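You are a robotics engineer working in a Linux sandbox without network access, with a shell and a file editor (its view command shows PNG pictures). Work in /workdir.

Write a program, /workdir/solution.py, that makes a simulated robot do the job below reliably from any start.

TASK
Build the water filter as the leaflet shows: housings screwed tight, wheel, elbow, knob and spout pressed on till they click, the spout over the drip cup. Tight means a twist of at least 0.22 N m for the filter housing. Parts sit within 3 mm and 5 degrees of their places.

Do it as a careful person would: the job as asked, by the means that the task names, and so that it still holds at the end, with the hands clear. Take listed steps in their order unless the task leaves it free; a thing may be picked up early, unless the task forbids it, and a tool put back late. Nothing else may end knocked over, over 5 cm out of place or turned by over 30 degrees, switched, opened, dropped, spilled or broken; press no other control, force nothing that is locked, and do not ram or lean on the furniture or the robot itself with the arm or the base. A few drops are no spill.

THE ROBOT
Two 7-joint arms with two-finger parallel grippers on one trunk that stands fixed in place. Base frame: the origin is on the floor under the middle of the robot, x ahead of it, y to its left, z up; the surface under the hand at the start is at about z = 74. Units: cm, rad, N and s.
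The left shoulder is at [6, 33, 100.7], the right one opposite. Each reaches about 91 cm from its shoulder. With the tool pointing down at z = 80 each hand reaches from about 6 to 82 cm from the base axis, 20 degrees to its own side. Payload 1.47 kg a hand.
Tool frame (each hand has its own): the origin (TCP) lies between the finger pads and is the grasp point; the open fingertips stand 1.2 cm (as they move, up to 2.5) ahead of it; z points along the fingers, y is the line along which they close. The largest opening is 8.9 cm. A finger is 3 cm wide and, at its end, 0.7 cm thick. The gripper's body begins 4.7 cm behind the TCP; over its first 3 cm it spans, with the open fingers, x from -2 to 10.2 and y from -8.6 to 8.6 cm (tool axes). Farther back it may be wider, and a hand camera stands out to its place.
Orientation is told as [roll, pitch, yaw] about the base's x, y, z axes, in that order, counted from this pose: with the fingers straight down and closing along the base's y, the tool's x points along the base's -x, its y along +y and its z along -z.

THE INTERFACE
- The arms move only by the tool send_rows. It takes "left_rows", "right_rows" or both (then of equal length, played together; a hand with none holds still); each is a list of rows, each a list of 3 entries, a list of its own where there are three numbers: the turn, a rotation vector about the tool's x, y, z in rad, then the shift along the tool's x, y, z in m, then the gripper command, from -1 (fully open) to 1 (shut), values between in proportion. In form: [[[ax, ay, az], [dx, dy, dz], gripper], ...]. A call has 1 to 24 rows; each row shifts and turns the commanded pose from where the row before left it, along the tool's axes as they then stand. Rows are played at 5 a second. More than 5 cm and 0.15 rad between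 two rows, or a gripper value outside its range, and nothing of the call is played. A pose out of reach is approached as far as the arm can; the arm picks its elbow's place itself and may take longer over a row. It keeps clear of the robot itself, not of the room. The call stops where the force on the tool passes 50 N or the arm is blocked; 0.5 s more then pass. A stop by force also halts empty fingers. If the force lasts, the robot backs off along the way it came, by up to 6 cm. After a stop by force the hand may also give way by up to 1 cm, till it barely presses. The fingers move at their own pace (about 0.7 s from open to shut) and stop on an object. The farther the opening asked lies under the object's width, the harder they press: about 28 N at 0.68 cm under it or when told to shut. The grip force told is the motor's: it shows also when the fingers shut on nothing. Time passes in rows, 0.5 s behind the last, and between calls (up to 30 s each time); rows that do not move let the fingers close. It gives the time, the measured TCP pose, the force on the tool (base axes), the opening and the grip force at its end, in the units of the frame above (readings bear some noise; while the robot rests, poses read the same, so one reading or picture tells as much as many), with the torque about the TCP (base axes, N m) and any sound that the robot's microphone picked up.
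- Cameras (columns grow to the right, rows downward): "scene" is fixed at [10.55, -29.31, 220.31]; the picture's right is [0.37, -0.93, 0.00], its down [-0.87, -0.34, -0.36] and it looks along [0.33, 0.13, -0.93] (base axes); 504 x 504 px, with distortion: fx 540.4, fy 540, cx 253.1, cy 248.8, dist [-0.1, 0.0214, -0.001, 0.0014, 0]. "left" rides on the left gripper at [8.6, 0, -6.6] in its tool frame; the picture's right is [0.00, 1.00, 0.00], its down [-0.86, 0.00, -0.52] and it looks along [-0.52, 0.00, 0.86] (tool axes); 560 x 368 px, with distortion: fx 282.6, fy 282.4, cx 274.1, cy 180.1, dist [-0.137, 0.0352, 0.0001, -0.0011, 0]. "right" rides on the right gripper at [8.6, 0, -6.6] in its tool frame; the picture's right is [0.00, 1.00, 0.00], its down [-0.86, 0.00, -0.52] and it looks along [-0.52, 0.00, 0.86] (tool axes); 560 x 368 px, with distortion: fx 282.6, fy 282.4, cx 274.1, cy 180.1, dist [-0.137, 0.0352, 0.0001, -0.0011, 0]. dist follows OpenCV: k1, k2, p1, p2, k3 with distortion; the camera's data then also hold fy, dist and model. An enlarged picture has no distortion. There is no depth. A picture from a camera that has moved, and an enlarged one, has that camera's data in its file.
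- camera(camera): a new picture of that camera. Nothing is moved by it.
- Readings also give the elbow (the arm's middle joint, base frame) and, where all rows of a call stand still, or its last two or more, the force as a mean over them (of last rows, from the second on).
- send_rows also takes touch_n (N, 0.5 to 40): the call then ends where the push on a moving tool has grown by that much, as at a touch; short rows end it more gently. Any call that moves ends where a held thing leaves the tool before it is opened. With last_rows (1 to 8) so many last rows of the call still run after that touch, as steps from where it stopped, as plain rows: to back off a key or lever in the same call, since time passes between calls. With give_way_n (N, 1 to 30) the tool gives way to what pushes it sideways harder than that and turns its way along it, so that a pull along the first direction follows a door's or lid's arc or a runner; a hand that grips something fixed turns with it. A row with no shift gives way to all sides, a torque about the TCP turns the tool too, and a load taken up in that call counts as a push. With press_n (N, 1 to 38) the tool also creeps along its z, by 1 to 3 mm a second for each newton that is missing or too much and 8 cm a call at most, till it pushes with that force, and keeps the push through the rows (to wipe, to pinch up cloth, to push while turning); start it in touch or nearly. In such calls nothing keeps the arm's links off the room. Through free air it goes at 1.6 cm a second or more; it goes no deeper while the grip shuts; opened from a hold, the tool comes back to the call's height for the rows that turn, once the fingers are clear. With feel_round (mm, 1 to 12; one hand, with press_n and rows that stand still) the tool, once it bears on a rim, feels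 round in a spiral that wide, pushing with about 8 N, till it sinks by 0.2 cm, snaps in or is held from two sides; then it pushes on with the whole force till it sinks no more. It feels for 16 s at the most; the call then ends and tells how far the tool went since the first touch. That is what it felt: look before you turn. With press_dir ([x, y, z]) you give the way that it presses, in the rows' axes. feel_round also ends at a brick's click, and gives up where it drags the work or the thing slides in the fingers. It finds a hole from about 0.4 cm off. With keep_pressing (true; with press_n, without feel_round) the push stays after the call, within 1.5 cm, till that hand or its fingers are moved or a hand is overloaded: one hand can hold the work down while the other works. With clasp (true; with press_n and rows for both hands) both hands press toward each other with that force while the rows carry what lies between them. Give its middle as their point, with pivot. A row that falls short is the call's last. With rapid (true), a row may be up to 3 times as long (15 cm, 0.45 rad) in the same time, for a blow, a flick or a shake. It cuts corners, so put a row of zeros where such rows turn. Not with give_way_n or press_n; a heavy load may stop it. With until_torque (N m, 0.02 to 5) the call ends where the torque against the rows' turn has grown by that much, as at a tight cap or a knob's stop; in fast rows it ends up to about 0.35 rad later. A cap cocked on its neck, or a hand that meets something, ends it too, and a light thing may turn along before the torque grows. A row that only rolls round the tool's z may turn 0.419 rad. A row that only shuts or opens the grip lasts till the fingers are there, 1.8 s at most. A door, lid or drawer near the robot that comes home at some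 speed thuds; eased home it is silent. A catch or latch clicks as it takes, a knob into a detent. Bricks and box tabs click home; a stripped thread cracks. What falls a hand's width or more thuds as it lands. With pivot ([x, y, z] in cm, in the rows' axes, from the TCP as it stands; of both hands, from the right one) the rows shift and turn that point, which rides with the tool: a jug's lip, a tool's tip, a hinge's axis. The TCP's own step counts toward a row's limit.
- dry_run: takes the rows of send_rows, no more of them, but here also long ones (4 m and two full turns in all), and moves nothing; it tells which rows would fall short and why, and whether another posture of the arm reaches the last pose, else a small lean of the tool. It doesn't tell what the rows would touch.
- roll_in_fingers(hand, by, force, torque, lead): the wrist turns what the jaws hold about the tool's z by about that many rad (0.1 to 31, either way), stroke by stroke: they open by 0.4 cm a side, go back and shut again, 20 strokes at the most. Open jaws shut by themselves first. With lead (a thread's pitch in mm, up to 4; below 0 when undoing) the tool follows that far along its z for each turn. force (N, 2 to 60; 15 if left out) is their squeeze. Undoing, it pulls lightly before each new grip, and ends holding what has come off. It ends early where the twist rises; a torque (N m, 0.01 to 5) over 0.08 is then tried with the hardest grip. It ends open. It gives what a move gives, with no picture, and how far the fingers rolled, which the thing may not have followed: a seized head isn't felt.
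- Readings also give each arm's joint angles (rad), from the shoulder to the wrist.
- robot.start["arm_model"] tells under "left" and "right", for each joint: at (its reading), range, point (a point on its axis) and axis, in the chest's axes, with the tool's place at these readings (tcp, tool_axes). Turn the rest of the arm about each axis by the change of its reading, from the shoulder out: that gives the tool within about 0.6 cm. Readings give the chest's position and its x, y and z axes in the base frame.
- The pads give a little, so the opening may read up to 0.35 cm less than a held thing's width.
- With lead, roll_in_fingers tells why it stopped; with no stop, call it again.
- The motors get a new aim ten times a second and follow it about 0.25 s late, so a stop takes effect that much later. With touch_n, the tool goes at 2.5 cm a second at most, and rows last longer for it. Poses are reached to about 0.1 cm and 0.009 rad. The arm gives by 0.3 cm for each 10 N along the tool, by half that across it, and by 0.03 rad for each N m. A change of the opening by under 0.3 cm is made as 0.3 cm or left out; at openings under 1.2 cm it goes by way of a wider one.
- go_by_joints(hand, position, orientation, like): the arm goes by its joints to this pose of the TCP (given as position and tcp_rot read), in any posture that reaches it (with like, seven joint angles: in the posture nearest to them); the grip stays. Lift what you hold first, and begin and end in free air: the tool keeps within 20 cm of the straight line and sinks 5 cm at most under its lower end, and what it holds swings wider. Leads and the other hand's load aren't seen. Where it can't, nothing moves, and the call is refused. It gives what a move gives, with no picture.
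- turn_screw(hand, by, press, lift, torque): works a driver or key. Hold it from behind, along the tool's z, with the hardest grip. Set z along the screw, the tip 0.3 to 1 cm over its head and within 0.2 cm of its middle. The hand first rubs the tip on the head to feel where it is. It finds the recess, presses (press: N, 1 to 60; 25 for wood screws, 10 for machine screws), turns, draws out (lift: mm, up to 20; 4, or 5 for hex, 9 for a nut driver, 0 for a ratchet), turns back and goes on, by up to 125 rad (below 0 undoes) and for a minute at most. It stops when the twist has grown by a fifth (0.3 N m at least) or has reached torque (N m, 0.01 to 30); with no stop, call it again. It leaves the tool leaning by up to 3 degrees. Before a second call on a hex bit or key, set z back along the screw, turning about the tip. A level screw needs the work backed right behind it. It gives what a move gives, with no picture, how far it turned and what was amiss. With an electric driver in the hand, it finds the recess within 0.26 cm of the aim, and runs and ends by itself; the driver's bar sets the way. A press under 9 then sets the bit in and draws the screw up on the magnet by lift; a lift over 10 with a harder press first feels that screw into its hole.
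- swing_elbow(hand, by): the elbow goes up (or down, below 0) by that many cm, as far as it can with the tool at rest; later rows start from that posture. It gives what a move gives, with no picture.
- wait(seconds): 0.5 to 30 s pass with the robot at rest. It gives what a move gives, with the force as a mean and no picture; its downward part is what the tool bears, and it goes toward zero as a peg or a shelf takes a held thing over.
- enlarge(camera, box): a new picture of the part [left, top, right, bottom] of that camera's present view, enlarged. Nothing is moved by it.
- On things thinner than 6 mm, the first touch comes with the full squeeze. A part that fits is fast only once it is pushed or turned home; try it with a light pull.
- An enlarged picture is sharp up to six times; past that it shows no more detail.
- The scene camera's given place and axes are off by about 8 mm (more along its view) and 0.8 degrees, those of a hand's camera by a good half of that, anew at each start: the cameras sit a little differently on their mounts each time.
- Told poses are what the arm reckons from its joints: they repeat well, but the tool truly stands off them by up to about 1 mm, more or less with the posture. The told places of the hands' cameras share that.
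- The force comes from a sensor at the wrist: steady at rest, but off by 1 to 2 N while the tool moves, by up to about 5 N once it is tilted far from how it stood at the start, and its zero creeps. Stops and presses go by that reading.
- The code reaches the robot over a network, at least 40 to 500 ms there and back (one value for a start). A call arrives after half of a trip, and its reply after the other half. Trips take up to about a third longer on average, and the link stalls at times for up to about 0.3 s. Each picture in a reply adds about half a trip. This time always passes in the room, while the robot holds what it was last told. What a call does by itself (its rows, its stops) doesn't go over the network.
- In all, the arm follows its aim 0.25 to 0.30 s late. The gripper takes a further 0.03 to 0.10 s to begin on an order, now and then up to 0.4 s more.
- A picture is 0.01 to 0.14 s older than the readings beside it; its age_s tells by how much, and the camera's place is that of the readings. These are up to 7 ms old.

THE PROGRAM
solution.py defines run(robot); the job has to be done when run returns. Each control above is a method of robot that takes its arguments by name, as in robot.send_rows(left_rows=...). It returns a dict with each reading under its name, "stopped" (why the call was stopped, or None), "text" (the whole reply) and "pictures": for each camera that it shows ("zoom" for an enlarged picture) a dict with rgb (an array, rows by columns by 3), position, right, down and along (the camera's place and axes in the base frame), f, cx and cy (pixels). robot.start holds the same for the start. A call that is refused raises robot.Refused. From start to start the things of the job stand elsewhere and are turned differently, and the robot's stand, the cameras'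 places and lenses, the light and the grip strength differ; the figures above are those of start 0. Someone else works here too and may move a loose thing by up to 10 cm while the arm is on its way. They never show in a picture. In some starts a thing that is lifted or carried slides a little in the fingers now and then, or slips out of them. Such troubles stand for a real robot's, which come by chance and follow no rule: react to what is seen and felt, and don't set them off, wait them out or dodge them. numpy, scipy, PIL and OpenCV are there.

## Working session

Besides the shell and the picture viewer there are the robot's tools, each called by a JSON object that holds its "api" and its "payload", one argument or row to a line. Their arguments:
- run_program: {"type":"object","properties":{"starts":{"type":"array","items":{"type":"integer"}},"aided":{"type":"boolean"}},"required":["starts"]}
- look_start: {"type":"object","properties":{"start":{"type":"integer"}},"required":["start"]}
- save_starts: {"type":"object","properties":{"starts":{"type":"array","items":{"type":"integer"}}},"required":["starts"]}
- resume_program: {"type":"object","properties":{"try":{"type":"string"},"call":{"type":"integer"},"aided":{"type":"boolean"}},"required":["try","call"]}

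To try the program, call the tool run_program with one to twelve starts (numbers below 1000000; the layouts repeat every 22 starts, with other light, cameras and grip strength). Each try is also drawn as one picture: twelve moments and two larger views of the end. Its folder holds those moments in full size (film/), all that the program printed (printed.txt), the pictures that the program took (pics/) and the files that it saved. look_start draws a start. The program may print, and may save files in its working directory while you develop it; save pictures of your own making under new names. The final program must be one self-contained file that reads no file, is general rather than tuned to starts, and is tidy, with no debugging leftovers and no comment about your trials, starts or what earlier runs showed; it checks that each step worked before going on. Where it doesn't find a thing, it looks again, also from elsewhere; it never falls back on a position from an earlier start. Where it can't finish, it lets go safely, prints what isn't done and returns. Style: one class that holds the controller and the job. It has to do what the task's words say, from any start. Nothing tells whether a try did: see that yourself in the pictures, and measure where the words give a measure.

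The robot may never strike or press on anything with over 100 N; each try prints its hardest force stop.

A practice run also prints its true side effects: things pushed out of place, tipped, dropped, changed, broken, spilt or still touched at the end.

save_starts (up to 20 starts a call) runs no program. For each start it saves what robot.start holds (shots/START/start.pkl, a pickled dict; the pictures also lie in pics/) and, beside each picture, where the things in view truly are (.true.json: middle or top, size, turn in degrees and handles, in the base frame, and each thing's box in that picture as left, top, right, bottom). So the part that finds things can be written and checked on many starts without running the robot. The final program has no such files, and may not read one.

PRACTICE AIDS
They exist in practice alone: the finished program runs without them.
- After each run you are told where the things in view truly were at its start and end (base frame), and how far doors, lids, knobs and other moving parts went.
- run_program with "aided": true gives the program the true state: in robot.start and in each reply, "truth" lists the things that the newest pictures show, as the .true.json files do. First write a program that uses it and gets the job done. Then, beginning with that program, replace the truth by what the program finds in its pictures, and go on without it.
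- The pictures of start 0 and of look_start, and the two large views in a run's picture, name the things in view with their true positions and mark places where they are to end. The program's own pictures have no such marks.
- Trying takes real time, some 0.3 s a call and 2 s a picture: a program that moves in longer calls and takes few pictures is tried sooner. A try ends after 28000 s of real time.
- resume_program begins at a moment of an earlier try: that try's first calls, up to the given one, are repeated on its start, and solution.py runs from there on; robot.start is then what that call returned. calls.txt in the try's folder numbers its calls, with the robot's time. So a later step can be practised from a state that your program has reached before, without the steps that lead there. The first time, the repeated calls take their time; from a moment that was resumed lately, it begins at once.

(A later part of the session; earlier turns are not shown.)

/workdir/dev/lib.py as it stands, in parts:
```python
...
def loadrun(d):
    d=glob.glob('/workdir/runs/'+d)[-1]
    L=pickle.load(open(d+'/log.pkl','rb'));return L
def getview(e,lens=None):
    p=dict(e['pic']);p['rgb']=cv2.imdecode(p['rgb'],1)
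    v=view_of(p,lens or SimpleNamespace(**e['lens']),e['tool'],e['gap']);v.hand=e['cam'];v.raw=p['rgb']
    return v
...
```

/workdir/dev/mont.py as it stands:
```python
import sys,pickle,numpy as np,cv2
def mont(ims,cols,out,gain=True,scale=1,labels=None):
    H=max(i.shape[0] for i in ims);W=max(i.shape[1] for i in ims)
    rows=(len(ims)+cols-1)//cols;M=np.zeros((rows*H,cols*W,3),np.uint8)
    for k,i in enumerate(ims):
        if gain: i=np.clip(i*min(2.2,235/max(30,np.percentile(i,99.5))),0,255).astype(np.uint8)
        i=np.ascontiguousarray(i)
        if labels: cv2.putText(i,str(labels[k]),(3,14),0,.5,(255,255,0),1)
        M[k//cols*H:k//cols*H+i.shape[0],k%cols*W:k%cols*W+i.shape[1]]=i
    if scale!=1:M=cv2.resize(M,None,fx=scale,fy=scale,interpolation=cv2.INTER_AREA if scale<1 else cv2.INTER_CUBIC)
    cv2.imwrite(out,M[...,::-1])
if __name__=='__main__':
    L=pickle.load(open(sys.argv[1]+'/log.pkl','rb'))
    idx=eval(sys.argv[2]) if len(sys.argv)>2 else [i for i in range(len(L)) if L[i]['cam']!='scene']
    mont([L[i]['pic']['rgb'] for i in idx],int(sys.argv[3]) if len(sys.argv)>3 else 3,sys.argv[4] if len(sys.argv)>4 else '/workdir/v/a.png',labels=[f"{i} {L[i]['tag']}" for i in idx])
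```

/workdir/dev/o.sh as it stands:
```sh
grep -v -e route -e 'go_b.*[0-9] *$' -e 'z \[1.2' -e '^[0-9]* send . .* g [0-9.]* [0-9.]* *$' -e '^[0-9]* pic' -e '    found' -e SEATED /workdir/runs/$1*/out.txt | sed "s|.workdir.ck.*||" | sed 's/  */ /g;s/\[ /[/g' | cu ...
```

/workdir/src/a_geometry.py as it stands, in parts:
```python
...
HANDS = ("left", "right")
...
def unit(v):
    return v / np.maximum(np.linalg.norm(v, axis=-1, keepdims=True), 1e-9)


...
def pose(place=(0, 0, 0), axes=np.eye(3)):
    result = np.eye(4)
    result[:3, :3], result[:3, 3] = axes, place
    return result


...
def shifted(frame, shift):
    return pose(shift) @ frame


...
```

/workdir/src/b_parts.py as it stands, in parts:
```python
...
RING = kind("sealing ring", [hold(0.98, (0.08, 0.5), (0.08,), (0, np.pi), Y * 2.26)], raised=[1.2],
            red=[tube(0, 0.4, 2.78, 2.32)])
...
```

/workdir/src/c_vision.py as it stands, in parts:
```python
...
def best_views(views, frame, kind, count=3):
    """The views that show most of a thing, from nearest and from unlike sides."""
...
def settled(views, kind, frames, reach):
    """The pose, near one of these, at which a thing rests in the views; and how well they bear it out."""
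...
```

```bash
cd /workdir; for n in 22 23; do echo == $n; awk '/TAKE sealing/{f=1} f' runs/030_start$n/out.txt | sed "s|.workdir.ck.*||" | sed 's/  */ /g;s/\[ /[/g' | cut -c1-170 | grep -m1 -B11 FAILURE; done; for n in 24 26 30; do echo == $n; sh dev/o.sh 030_start$n | grep -B4 -A4 -m2 FAILURE | grep -v -e '^ load' -e '^ off' | cut -c1-200;  grep -m2 SEATS runs/030_start$n/out.txt; done
```

```text
== 22
 TAKE sealing ring left cost 0.1 lean 0 w 0.98 [47.58 28.61 74. ]
63 send l p [37.63 4.13 85.19] F [0.1 -0.1 0. ] M [-0.01 -0.01 0.01] g 3.44 0.1 
 route left 101
64 go_b l p [46.46 30.6 83.61] F [0.2 -0.2 0.2] M [0.02 0.03 0.01] g 3.44 0.0 
65 pic 20 left
 refit sealing ring [0.67 -0.25 0. ] 0.86
66 send l {'touch_n': 12} p [47.16 30.33 80. ] F [0. -0.4 0. ] M [0.05 0. 0. ] g 3.44 0.0 
67 send l {'touch_n': 6} p [47.2 30.23 77.64] F [-0.1 0.4 1.2] M [0.02 0.02 0. ] g 3.44 0.0 stopped in row 6 (left hand): TOUCH
 FAILURE the fingers met something on their way to the sealing ring
== 23
 TAKE sealing ring left cost 0.1 lean 0 w 0.98 [55.66 33.2 74. ]
62 send l p [36.25 30.04 104.91] F [0.5 0. 0.1] M [0. 0.07 0. ] g 3.41 0.1 
 route right 73
63 go_b r p [36.25 -29.95 104.88] F [-0.5 -0.2 0.5] M [0.03 -0.05 -0.01] g 5.04 0.1 
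 route left 66
64 go_b l p [57.92 33.16 83.49] F [0.4 -0.2 -0.2] M [0.04 0.06 0.01] g 3.41 0.1 
65 pic 20 left
 refit sealing ring [-0.02 -0.19 0. ] 0.89
66 send l {'touch_n': 12} p [57.84 33.02 80.17] F [0.4 0.3 0.1] M [-0.04 0.06 0. ] g 3.41 0.0 
67 send l {'touch_n': 6} p [57.98 33.02 77.68] F [0.3 0. 0.5] M [0.01 0.04 0. ] g 3.41 0.1 stopped in row 7 (left hand): TOUCH
 FAILURE the fingers met something on their way to the sealing ring
== 24
 CHECKPOINT filter housing call 308 t 725.8 
 STAGE filter housing 8.5 [50.65 9.67 77. ]
 TAKE filter housing left cost 5.8 lean 105 w 5.38 [81.75 39.33 76.75]
 refit filter housing [0. 0.09 0. ] 0.76
 FAILURE the filter housing cannot be brought to its place
323 send l {'touch_n': 5} p [42.48 11. 77.06] F [-0.2 0. -0.3] M [0. -0.02 0.03] g 5.26 24.2 stopped in row 8 (left hand): TOUCH
 height [0.06 -0.07 -0.08]
--
 SEATS g ring 0.54 ousing 0.74
 TAKE filter housing left cost 3.7 lean 60 w 5.5 [41.24 10.98 76.75]
 refit filter housing [0.02 -0.02 0. ] 0.72
 refit base [0.11 0.18 0. ] 0.0
 FAILURE the base is not where it should be
341 send l {'touch_n': 15} p [64.95 -9.14 98.2 ] F [0.2 0. -0.8] M [0.01 0.01 0.06] g 5.34 25.1 left hand out of reach, approached as far as the arm can: row 1 (row 1: the arm would meet the other arm
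REFUSED go_by_joints go_by_joints was refused (it found no way there; nothing moved)
 by rows [0.59 0.2 0.09 2.04 -0.6 0.56 -0.78] [0.47 0.02 -0. 2.86 -0.1 -0.27 0.05] [41.88 13.23 81.17] [0. 0.53 2.62]
 by rows [0.46 0.02 0.02 2.86 -0.09 -0.27 0.05]
    SEATS g ring 0.54 ousing 0.74
    SEATS g ring 0.42 ge cap 0.72 ousing 0.62 ousing 0.71
== 26
299 send l {'touch_n': 5} p [66.74 0.1 87.83] F [0.2 -1.5 0.8] M [0.13 -0.07 0.02] g 5.35 27.9 stopped in row 18 (left hand): TOUCH
 height [-0.02 0.17 0.05]
 refit base [0.05 0.14 0. ] 0.0
 FAILURE the base is not where it should be
 refit base [0.02 0.04 0. ] 0.71
 refit top bar [0.04 -0.03 0. ] 0.74
 refit wheel [0.02 0.06 0. ] 0.61
 refit filter housing [0.01 -0.02 -0.13] 0.59
--
 refit elbow [-0.08 -0.12 0. ] 0.46
 refit spout [0.06 -0.42 0. ] 0.58
 SEATS g ring 0.28 tridge 0.58 ge cap 0.73 ousing 0.62
 LACKING sealing ring [([62.1, 23.1, 75.5], 0), ([62.1, 23.1, 82.5], 0), ([66.7, 7.6, 81.7], 0), ([66.7, 7.6, 78.7], 1), ([59.4, 30.1, 75.5], 1), ([59.3, 30.1, 82.5], 1), ([66.7, -0.7, 81.7], 1), ([66
 FAILURE a sealing ring is missing
 refit top bar [0.04 0.08 0. ] 0.78
 refit filter housing [-0.13 0.14 0. ] 0.72
 SEATS
 refit base [-0. 0. 0.] 0.76
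    SEATS g ring 0.01 g ring 0.10 g ring 0.35 tridge 0.63 ge cap 0.60 ousing 0.59
    SEATS g ring 0.28 tridge 0.58 ge cap 0.73 ousing 0.62
== 30
REFUSED go_by_joints go_by_joints was refused (it found no way there; nothing moved)
 by rows [-0.13 1.02 0.02 0.9 0.53 1.3 -1.81] [0.22 0.79 0.02 0.92 0.75 2.17 0.92] [50.25 5.23 103.74] [0. -1.04 -2.65]
 by rows [0.26 0.81 -0.07 0.9 0.8 2.2 0.91]
 refit base [0.11 0.11 0. ] 0.0
 FAILURE the base is not where it should be
REFUSED go_by_joints go_by_joints was refused (it found no way there; nothing moved)
 by rows [0.23 0.79 0. 0.97 0.74 2.13 0.88] [0.65 1.02 0. 0.94 0.31 1.62 -2.55] [48.75 -8.91 81.15] [-0. 0.53 -0. ]
 by rows [0.41 1.07 0.5 0.95 -0.08 1.59 -2.38]
--
 refit spout [0.07 0.19 0. ] 0.69
 refit filter housing [0.06 0. 0. ] 0.61
 SEATS g ring 0.61 g ring 0.58 tridge 0.78 tridge 0.57 ge cap 0.71 ge cap 0.72 ousing 0.65
 LACKING sealing ring [([51.1, 37.9, 75.5], 0), ([51.0, 37.9, 82.6], 0), ([41.1, 5.0, 81.7], 0), ([41.0, 4.9, 78.7], 1), ([54.2, 23.1, 75.5], 2), ([54.3, 23.1, 82.5], 2), ([49.4, 4.8, 81.7], 2), ([52.
 FAILURE a sealing ring is missing
 refit knob [-0.22 -0.01 0. ] 0.9
 refit drip cup [-0.2 0.06 0. ] 0.76
 refit drip grid [-0.17 -0.04 0. ] 0.89
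 refit spout collar [0.1 0.41 0. ] 0.82
    SEATS g ring 0.17 g ring 0.66 g ring 0.63 tridge 0.58 ge cap 0.73 ge cap 0.75 ousing 0.69
    SEATS g ring 0.61 g ring 0.58 tridge 0.78 tridge 0.57 ge cap 0.71 ge cap 0.72 ousing 0.65
```

```bash
cd /workdir; grep -h -e "found sealing" runs/030_start2[23]/out.txt | head -4 | cut -c1-250; echo; sh dev/o.sh 030_start30 | grep -A3 -e "height of ring" | cut -c1-150| head -30; echo; grep -n -B6 -A3 "stopped on its way" runs/030_start30/out.txt | sed 's/  */ /g;s/\[ /[/g' | cut -c1-330 | head -24; echo; grep -B12 -A1 "other arm" runs/030_start24/out.txt | sed 's/  */ /g;s/\[ /[/g' | cut -c1-300 | head -24;  grep -c REFUSED runs/030_start*/out.txt; grep -h real runs/030_start*/out.txt
```

```text
    found sealing ring (47.6 28.6 74.0) up 1.0 s 0.82 (48.5 20.8 75.2) up 1.0 s 0.82 (49.1 13.3 75.2) up 1.0 s 0.80
    found sealing ring (55.7 33.2 74.0) up 1.0 s 0.86 (55.7 25.1 75.2) up 1.0 s 0.86 (55.5 17.6 75.2) up 1.0 s 0.83

 height of ring -0.01666560779319748
 refit base [-0. -0. 0.] 0.78
 refit sealing ring [-0.04 0. -0.21] 0.83
 PLACED sealing ring [-10.87 0.6 2.59] tilt 0.6 yaw -0.0
--
 height of ring -0.026665607793202595
 refit base [0. 0.02 0. ] 0.81
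 refit sealing ring [0.03 -0.02 0.05] 0.65
 PLACED sealing ring [-2.5 0.58 2.85] tilt 0.8 yaw 0.0
--
 height of ring 0.043334392206804795
 refit base [-0.01 0.06 0. ] 0.85
 refit sealing ring [0.09 0.09 0.12] 0.35
 PLACED sealing ring [5.86 0.69 2.92] tilt 1.0 yaw -0.0

685-335 go_b r p [24.79 -36.03 109.74] F [0.4 -0.2 0.1] M [0.04 0.09 0. ] g 3.84 0.0 
686-REFUSED go_by_joints go_by_joints was refused (it found no way there; nothing moved)
687- by rows [-0.84 -1.28 0.2 2.52 0.37 1.69 2.46] [-0.95 -1.71 -0.01 3.01 0.2 1.69 2.23] [17.21 -40.11 95.77] [-0. -0.26 0. ]
688-336 send r p [19.07 -39.13 101.28] F [0.7 -0.3 -0.1] M [0.05 0.12 0.01] g 3.84 0.1 right hand out of reach, approached as far as the arm can: row 17 (row 17: the arm would meet the robot's body; short by 0.7 cm and 0.0 rad)
689-337 send r p [18.98 -39.22 100.66] F [-0.1 -0.2 -0.2] M [0.03 0. 0.01] g 3.84 0.0 
690- by rows [-1.24 -1.59 0.16 2.83 0.4 1.79 2.04]
691: FAILURE the right arm was stopped on its way
692-338 send r {'touch_n': 15} p [18.93 -39.23 107.7 ] F [0.5 -0.4 -0.2] M [0.05 0.08 0. ] g 3.84 0.2 
693- route right 57
694-339 go_b r p [23.95 -39.22 98.34] F [-0.3 -0.3 0.1] M [0.05 -0.03 -0.01] g 3.84 0.1 
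--
880-422 go_b r p [24.84 -36.04 109.8 ] F [0.6 -0.3 -0.1] M [0.04 0.12 0.03] g 3.84 0.0 
881-REFUSED go_by_joints go_by_joints was refused (it found no way there; nothing moved)
882- by rows [-0.84 -1.27 0.2 2.51 0.37 1.69 2.46] [-0.95 -1.71 -0.01 3.01 0.2 1.69 2.23] [17.21 -40.12 95.77] [-0. -0.26 0. ]
883-423 send r p [19.07 -39.12 101.3 ] F [0.4 -0.6 -0.5] M [0.1 0.06 0.04] g 3.84 0.1 right hand out of reach, approached as far as the arm can: row 17 (row 17: the arm would meet the robot's body; short by 0.7 cm and 0.0 rad)
884-424 send r p [18.98 -39.26 100.79] F [0.9 0. -0.3] M [0. 0.13 0.01] g 3.84 0.1 
885- by rows [-1.24 -1.59 0.15 2.82 0.4 1.79 2.04]
886: FAILURE the right arm was stopped on its way
887-Traceback (most recent call last):
888- File "solution.py", line 1814, in persist
889- self.look_again(troubled)
--
904- self.follow(hand, joints, tool)
905- ~~~~~~~~~~~^^^^^^^^^^^^^^^^^^^^

333 pic 75 left
 refit filter housing [0.02 -0.02 0. ] 0.72
334 send l {'touch_n': 12} p [50.74 11.03 81.4 ] F [-0.3 0. -0.2] M [0.04 -0.01 -0.02] g 7.8 0.1 
335 send l {'touch_n': 6} p [50.77 10.94 77.91] F [-0.1 -0.2 0. ] M [0.05 -0.01 -0.04] g 7.8 0.0 
336 send l p [50.77 10.93 77.92] F [0. -0.2 -0.2] M [0.05 0.02 -0.03] g 5.34 25.1 
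337 send l {'touch_n': 15} p [50.74 10.87 84.84] F [-0.2 -0.2 -1.1] M [0.05 -0.03 -0.04] g 5.34 25.1 
 route left 110
338 go_b l p [60.62 -3.31 119.68] F [0.1 0. -0.6] M [0.01 0.01 0.05] g 5.34 25.2 
339 go_b l p [64.94 -9.14 97.67] F [0.1 0. -1. ] M [0. 0. 0.07] g 5.34 24.9 
340 pic 76 left
 refit base [0.11 0.18 0. ] 0.0
 FAILURE the base is not where it should be
341 send l {'touch_n': 15} p [64.95 -9.14 98.2 ] F [0.2 0. -0.8] M [0.01 0.01 0.06] g 5.34 25.1 left hand out of reach, approached as far as the arm can: row 1 (row 1: the arm would meet the other arm; short by 0.8 cm and 0.0 rad)
 route left 134
runs/030_start22/out.txt:0
runs/030_start23/out.txt:1
runs/030_start24/out.txt:2
runs/030_start26/out.txt:0
runs/030_start27/out.txt:0
runs/030_start30/out.txt:4
    real 169 s, cpu 39 s, sim 323 s
    real 290 s, cpu 59 s, sim 665 s
    real 804 s, cpu 92 s, sim 1411 s
    real 461 s, cpu 67 s, sim 888 s
    real 357 s, cpu 70 s, sim 699 s
    real 422 s, cpu 60 s, sim 827 s
```

```bash
cd /workdir; sh dev/o.sh 030_start27 | awk '/SURVEYED/{f=1} f' | grep -v -e 'refit [a-rt-z]' -e '^ load' -e '^ off' -e 'refit s[p]' -e 'refit sedi' | cut -c1-170 | head -60
```

```text
 SURVEYED
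 CHECKPOINT SURVEYED call 42 t 93.3 
 TAKE sealing ring left cost 0.1 lean 0 w 0.98 [55.44 31.52 75.2 ]
 refit sealing ring [0.04 0.05 0. ] 0.9
 FAILURE the sealing ring left the fingers
 refit sealing ring [0.02 -0.02 0. ] 0.73
 refit sealing ring [0.04 -0.06 0. ] 0.83
 SEATS
 refit sealing ring [0.07 -0.1 0. ] 0.8
 refit sealing ring [-0.03 0.1 0. ] 0.79
 SEATS
 LACKING sealing ring [([55.6, 31.6, 75.5], 1), ([55.5, 31.6, 82.5], 1), ([57.4, -5.0, 80.5], 25), ([57.6, -5.5, 78.1], 23), ([55.5, 24.0, 75.4], 0), ([55.5, 16.5, 75.4],
 TAKE sealing ring left cost 0.1 lean 0 w 0.98 [55.56 23.88 75.2 ]
 refit sealing ring [-0.05 0.2 0. ] 0.89
90 send l {'touch_n': 5} p [59.67 -6.15 81.47] F [0. 0.3 0.4] M [0.01 0. 0. ] g 0.99 23.4 stopped in row 4 (left hand): TOUCH
 height [0.07 0. 0.6 ]
96 send l {'touch_n': 5} p [59.51 -6.13 81.5 ] F [0.4 0.2 0.8] M [-0.02 -0.03 -0.01] g 0.99 22.8 stopped in row 3 (left hand): TOUCH
 height [-0.05 0.03 0.62]
102 send l {'touch_n': 5} p [59.59 -6.15 81.51] F [0. 0.4 1.1] M [0.02 0. -0.01] g 0.99 23.3 stopped in row 4 (left hand): TOUCH
 height [-0.01 -0.04 0.63]
 FAILURE the sealing ring does not go into its place
108 send l {'touch_n': 5} p [37.05 -13.18 76.5 ] F [-0.2 0.1 0.8] M [-0.04 -0.05 -0.01] g 0.99 22.5 stopped in row 6 (left hand): TOUCH
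 height [-0. -0.05 0.06]
 refit sealing ring [0.01 0. 0. ] 0.91
 refit sealing ring [0.11 0.01 0. ] 0.82
 refit sealing ring [-0.21 -0.32 0. ] 0.8
 SEATS
 refit sealing ring [-0.13 0.02 0. ] 0.75
 refit sealing ring [0.22 0.29 0. ] 0.8
 SEATS
 LACKING sealing ring [([55.6, 31.6, 75.5], 1), ([55.5, 31.6, 82.5], 1), ([57.4, -5.0, 80.5], 25), ([55.5, 24.0, 75.5], 0), ([55.5, 24.0, 82.5], 0), ([58.5, -4.1, 81.7], 
 TAKE sealing ring left cost 0.1 lean 0 w 0.98 [38.16 -15.09 74. ]
 refit sealing ring [-0.01 -0. 0. ] 0.9
146 send l {'touch_n': 5} p [58.52 -6.32 81.47] F [-0.3 0.3 0.7] M [-0.01 -0.07 -0.01] g 0.95 22.5 stopped in row 4 (left hand): TOUCH
 height [0.08 0.09 0.54]
152 send l {'touch_n': 5} p [58.54 -6.35 81.48] F [-0.4 0.5 0.9] M [-0.02 -0.07 -0.01] g 0.95 23.0 stopped in row 4 (left hand): TOUCH
 height [0.08 0.04 0.52]
158 send l {'touch_n': 5} p [58.57 -6.36 81.48] F [-0.1 0.3 0.5] M [-0.03 -0.04 -0.01] g 0.95 22.6 stopped in row 4 (left hand): TOUCH
 height [0. 0.05 0.57]
 FAILURE the sealing ring does not go into its place
164 send l {'touch_n': 5} p [37.98 -12.87 76.56] F [-0.3 0.5 0.8] M [-0.05 -0.02 0. ] g 0.95 23.5 stopped in row 8 (left hand): TOUCH
 height [-0.02 -0.03 0.07]
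 refit sealing ring [-0.12 0.04 0. ] 0.89
 refit sealing ring [-0.06 0.01 0. ] 0.79
 refit sealing ring [0.03 0.03 0. ] 0.84
 SEATS
 refit sealing ring [0.15 0.03 0. ] 0.76
 refit sealing ring [-0.05 -0.02 0. ] 0.8
 SEATS
 LACKING sealing ring [([55.6, 31.6, 75.5], 1), ([55.5, 31.6, 82.5], 1), ([57.4, -5.0, 80.5], 25), ([55.5, 24.0, 75.5], 0), ([55.5, 24.0, 82.5], 0), ([38.2, -15.2, 81.3],
 TAKE sealing ring left cost 0.1 lean 0 w 0.98 [38.14 -15.03 74. ]
 refit sealing ring [-0.07 -0.04 0. ] 0.9
204 send l {'touch_n': 5} p [58.48 -6.33 81.46] F [-0.2 0.3 1. ] M [-0.05 0. 0. ] g 0.95 22.9 stopped in row 4 (left hand): TOUCH
 height [0.05 0.02 0.52]
210 send l {'touch_n': 5} p [58.48 -6.33 81.47] F [-0.2 0.1 1. ] M [-0.03 -0.05 -0.01] g 0.95 23.0 stopped in row 4 (left hand): TOUCH
 height [0.08 0.03 0.55]
216 send l {'touch_n': 5} p [58.45 -6.32 81.46] F [-0.1 0.3 1. ] M [-0.02 -0.04 0. ] g 0.95 23.5 stopped in row 4 (left hand): TOUCH
 height [0. 0.03 0.53]
 FAILURE the sealing ring does not go into its place
222 send l {'touch_n': 5} p [38.11 -12.9 76.52] F [-0.6 0.2 0.8] M [-0.07 -0.11 0. ] g 0.95 23.0 stopped in row 6 (left hand): TOUCH
```

```bash
cd /workdir; awk '/^34[0-9] /{exit} /^[0-9]* (go_b|send) r/{l=$0} END{print l}' runs/030_start24/out.txt; grep -h -A2 REFUSED runs/030_start*/out.txt | grep "by rows.*\].*\]" | sed 's/  */ /g;s/\[ /[/g'; grep -h "out of reach" runs/030_start*/out.txt runs/029*/out.txt | sed 's/  */ /g;s/\[ /[/g;s/F .*out of reach//' | cut -c1-200; grep -n "50\b" runs/030_start30/out.txt | grep -i stop | cut -c1-300;  awk '/SURVEYED/{f=1} f' runs/030_start27/out.txt | sed -n 3,16p | sed 's/  */ /g;s/\[ /[/g' | cut -c1-200; sed -n 44,54p runs/030_start27/calls.txt | cut -c1-100
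```

```text
308 send r  p [ 36.19 -29.99 104.86] F [ 0.   0.  -0.1] M [0. 0. 0.] g 3.74 0.0 
 by rows [0.41 0.99 0.01 0.96 -0.13 0.96 -2.68] [0.75 0.07 -0.09 2.06 0.23 0.81 2.34] [46.12 1.47 95.21] [0. -0.26 1.31]
 by rows [0.59 0.2 0.09 2.04 -0.6 0.56 -0.78] [0.47 0.02 -0. 2.86 -0.1 -0.27 0.05] [41.88 13.23 81.17] [0. 0.53 2.62]
 by rows [-0.05 0.7 0. 1.16 -0.27 1.28 -1.54] [0.01 0.57 0. 1.45 0.26 1. 1.97] [71.12 -28.08 91.41] [0. -0.26 1.05]
 by rows [-0.13 1.02 0.02 0.9 0.53 1.3 -1.81] [0.22 0.79 0.02 0.92 0.75 2.17 0.92] [50.25 5.23 103.74] [0. -1.04 -2.65]
 by rows [0.23 0.79 0. 0.97 0.74 2.13 0.88] [0.65 1.02 0. 0.94 0.31 1.62 -2.55] [48.75 -8.91 81.15] [-0. 0.53 -0. ]
 by rows [-0.84 -1.28 0.2 2.52 0.37 1.69 2.46] [-0.95 -1.71 -0.01 3.01 0.2 1.69 2.23] [17.21 -40.11 95.77] [-0. -0.26 0. ]
 by rows [-0.84 -1.27 0.2 2.51 0.37 1.69 2.46] [-0.95 -1.71 -0.01 3.01 0.2 1.69 2.23] [17.21 -40.12 95.77] [-0. -0.26 0. ]
341 send l {'touch_n': 15} p [64.95 -9.14 98.2 ] , approached as far as the arm can: row 1 (row 1: the arm would meet the other arm; short by 0.8 cm and 0.0 rad)
126 send l {'touch_n': 6} p [65.02 -7.34 86.63] , approached as far as the arm can: row 5 (row 5: the arm is stretched; short by 1.5 cm and 0.0 rad)
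336 send r p [19.07 -39.13 101.28] , approached as far as the arm can: row 17 (row 17: the arm would meet the robot's body; short by 0.7 cm and 0.0 rad)
423 send r p [19.07 -39.12 101.3 ] , approached as far as the arm can: row 17 (row 17: the arm would meet the robot's body; short by 0.7 cm and 0.0 rad)
589 send l {'touch_n': 15} p [56.24 -16.82 91.2 ] , approached as far as the arm can: row 4 (row 4: the arm is stretched; short by 0.8 cm and 0.0 rad)
428:213 send r  p [ 38.04 -41.59  78.05] F [0.1 0.  0.1] M [ 0.01  0.01 -0.01] g 1.41 28.2 stopped in row 1 (right hand): the force on the tool passed its limit at 50 N (the readings are from after the stop)
 CHECKPOINT SURVEYED call 42 t 93.3 /workdir/ck/49_1_86_36_-30_105_93.gz
 TAKE sealing ring left cost 0.1 lean 0 w 0.98 [55.44 31.52 75.2 ]
43 send l p [49.19 1. 85.59] F [-0.2 0.3 -0.2] M [-0.04 -0.03 0.02] g 3.37 0.0 
 route left 54
44 go_b l p [53.85 33.12 84.76] F [-0.1 0.3 0. ] M [-0.04 -0.02 0. ] g 3.37 0.1 
45 pic 16 left
 refit sealing ring [0.04 0.05 0. ] 0.9
46 send l {'touch_n': 12} p [53.84 33.13 81.24] F [-0.4 0. 0. ] M [0. -0.06 0. ] g 3.37 0.0 
47 send l {'touch_n': 6} p [53.95 33.22 77.73] F [-0.2 0.2 0.2] M [-0.02 -0.03 0. ] g 3.37 0.0 
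48 send l p [53.95 33.22 77.75] F [0.1 0.6 0.2] M [-0.09 -0.02 0.01] g 0.95 22.8 
49 send l {'touch_n': 15} p [53.93 33.19 84.81] F [0. 0.2 -0.2] M [-0.02 -0.01 -0.01] g 0.95 23.0 
 route left 89
50 go_b l p [60.08 -5.78 83.96] F [0.1 0.3 -0.1] M [-0.04 0.01 0. ] g 0.41 20.4 
51 pic 17 left
44 103.6 s go_by_joints
45 104.0 s camera
46 106.5 s send_rows
47 108.7 s send_rows
48 110.2 s send_rows
49 113.8 s send_rows
50 119.1 s go_by_joints
51 119.4 s camera
52 121.0 s send_rows
53 124.7 s send_rows
54 126.6 s go_by_joints
```

```bash
cd /workdir; grep -n -B22 -A8 "height of ring 0.043" runs/030_start30/out.txt | sed 's/  */ /g;s/\[ /[/g' | grep -v -e load -e route | cut -c1-170; sed -n 420,428p runs/030_start30/out.txt | sed 's/  */ /g;s/\[ /[/g' | cut -c1-170; grep -h -A4 "height of ring" runs/030_start2*/out.txt | grep -e "height of" -e TRUE | sed 's/  */ /g' | cut -c1-70 | paste - - | head -20; grep -h -A1 "PLACED sealing" runs/030_start*/out.txt | grep TRUE | awk '{print $(NF-2)}' | sort | uniq -c
```

```text
201-102 send l {'touch_n': 8} p [56.39 6.42 81.6 ] F [-0.2 0.1 -0.4] M [-0.02 -0.03 -0.01] g 0.96 27.7 
202-103 pic 30 left
203- refit base [0.03 0.02 0. ] 0.82
206- off [0.02 0.01 -0.63]
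207-104 send l {'touch_n': 8} p [56.36 6.4 81.52] F [-0.1 0.1 -0.2] M [-0.03 -0.02 0. ] g 0.96 28.0 
208-105 send l {'touch_n': 5} p [56.39 6.54 80.96] F [0. 0.1 0. ] M [-0.01 -0.01 0. ] g 0.96 28.1 
209- height [0.02 0.1 0.01]
210-106 send l p [56.32 6.51 80.99] F [0. 0.3 0. ] M [-0.05 -0.01 0. ] g 1.44 0.1 
211-107 send l {'touch_n': 6} p [56.44 6.49 87.91] F [-0.1 0.2 -0.3] M [-0.04 0. -0.01] g 1.44 0.0 
212-108 pic 31 left
213- refit base [-0.01 -0. 0. ] 0.86
214- refit sealing ring [0.06 0.01 0.09] 0.63
215- PLACED sealing ring [5.83 0.61 2.89] tilt 0.2 yaw 0.0
216- TRUE [5.83 0.55 3.8 ] z [2.6 5.1] tilt 16 yaw 110.0
217-109 send l p [56.46 6.49 87.92] F [0. 0.2 -0.3] M [-0.04 0. -0.01] g 5.06 0.1 
219-110 go_b l p [57.6 4.4 87.97] F [0. 0.4 -0.1] M [-0.07 0. 0. ] g 5.06 0.1 
220-111 send l {'touch_n': 6} p [57.48 4.56 81.73] F [0. 0.1 -0.2] M [-0.03 -0.01 0. ] g 5.06 0.1 
221-112 send l {'touch_n': 6} p [57.59 4.37 81.13] F [-0.1 0. -0.2] M [-0.01 -0.02 -0.01] g 5.06 0.1 
222-113 send l {'touch_n': 7} p [57.48 4.29 79.59] F [1.4 -3.1 -0.5] M [-0.06 -0.03 0.03] g 5.12 1.7 stopped in row 7 (left hand): TOUCH
223: height of ring 0.043334392206804795
224-114 send l p [57.54 4.56 87.86] F [-0.6 0.4 -0.3] M [-0.06 -0.08 0. ] g 5.06 0.0 
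225-115 pic 32 left
226- refit base [-0.01 0.06 0. ] 0.85
227- refit sealing ring [0.09 0.09 0.12] 0.35
228- PLACED sealing ring [5.86 0.69 2.92] tilt 1.0 yaw -0.0
229- TRUE [5.93 0.75 4. ] z [2.4 5.6] tilt 21 yaw 107.0
230- SEATED sealing ring
231-116 send r p [36.23 -29.98 104.85] F [-0.4 0.3 -0.3] M [-0.01 -0.07 -0.01] g 8.9 0.1 
207 send r p [49. 4.7 93.98] F [0.1 -0.1 -0.3] M [0.03 0.01 -0.01] g 3.84 0.1 
 route right 122
208 go_b r p [49.17 -17.93 91.72] F [0.1 0.1 -0.4] M [0.01 0.01 -0.01] g 3.84 0.1 
209 go_b r p [37.76 -41.65 84.82] F [0.1 0.5 -0.1] M [-0.04 0.03 -0.04] g 3.84 0.1 
210 pic 53 right
 refit cartridge cap [0.05 0.06 0. ] 0.91
211 send r {'touch_n': 12} p [37.89 -41.63 81.51] F [0.3 0.1 -0.1] M [0. 0.05 -0.02] g 3.84 0.0 
212 send r {'touch_n': 6} p [37.96 -41.58 77.87] F [0. 0. -0.3] M [0. -0.01 -0.01] g 3.84 0.0 
213 send r p [38.04 -41.59 78.05] F [0.1 0. 0.1] M [0.01 0.01 -0.01] g 1.41 28.2 stopped in row 1 (right hand): the force on the tool passed its limit at 50 N (the readin
 height of ring 0.023334392206794563	 height of ring 0.043334392206804795
 height of ring 0.03333439220679968	 height of ring 0.043334392206804795
 height of ring 0.03871814648821048	 height of ring -0.01666560779319748
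 height of ring -0.01666560779319748	 height of ring -0.08128185351177986
 height of ring 0.25333439220679854	 height of ring -0.046665607793198616
 height of ring -0.026665607793202595	
     19 0
      2 10
      1 12
      1 16
      1 21
      1 23
      2 24
```

```bash
cd /workdir/dev; cat > t1.py <<'EOF'
from lib import *
for run,p in (('030_start22',(47.6,28.6,74)),('030_start23',(55.7,33.2,74))):
    L=loadrun(run)['pics'];lens={h:SimpleNamespace(**[e for e in L if e['cam']==h][-1]['lens']) for h in HANDS}
    vs=[getview(e,lens[e['cam']]) for e in L[:12]]
    f=pose(p);b=best_views(vs,f,RING)
    print([ (unit(v.told[:3,3]-p).round(2),round(np.linalg.norm(v.told[:3,3]-p))) for v in b])
    for z in (0,1.2):
        g,s=settled(vs,RING,[shifted(f,Z*z)],1.25);print(g[:3,3],s)
EOF
python t1.py
```

```text
[(array([ 0.2 , -0.26,  0.94]), 42), (array([ 0.15, -0.61,  0.78]), 54), (array([ 0.17, -0.5 ,  0.85]), 49)]
[47.58 28.62 74.  ] 0.820176514075103
[47.865 27.851 75.2  ] 0.8112467279163458
[(array([ 0.19, -0.53,  0.83]), 39), (array([ 0.01, -0.36,  0.93]), 42), (array([ 0.  , -0.66,  0.75]), 56)]
[55.669 33.185 74.   ] 0.8616617210312418
[55.978 32.382 75.2  ] 0.8559539938643969
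```

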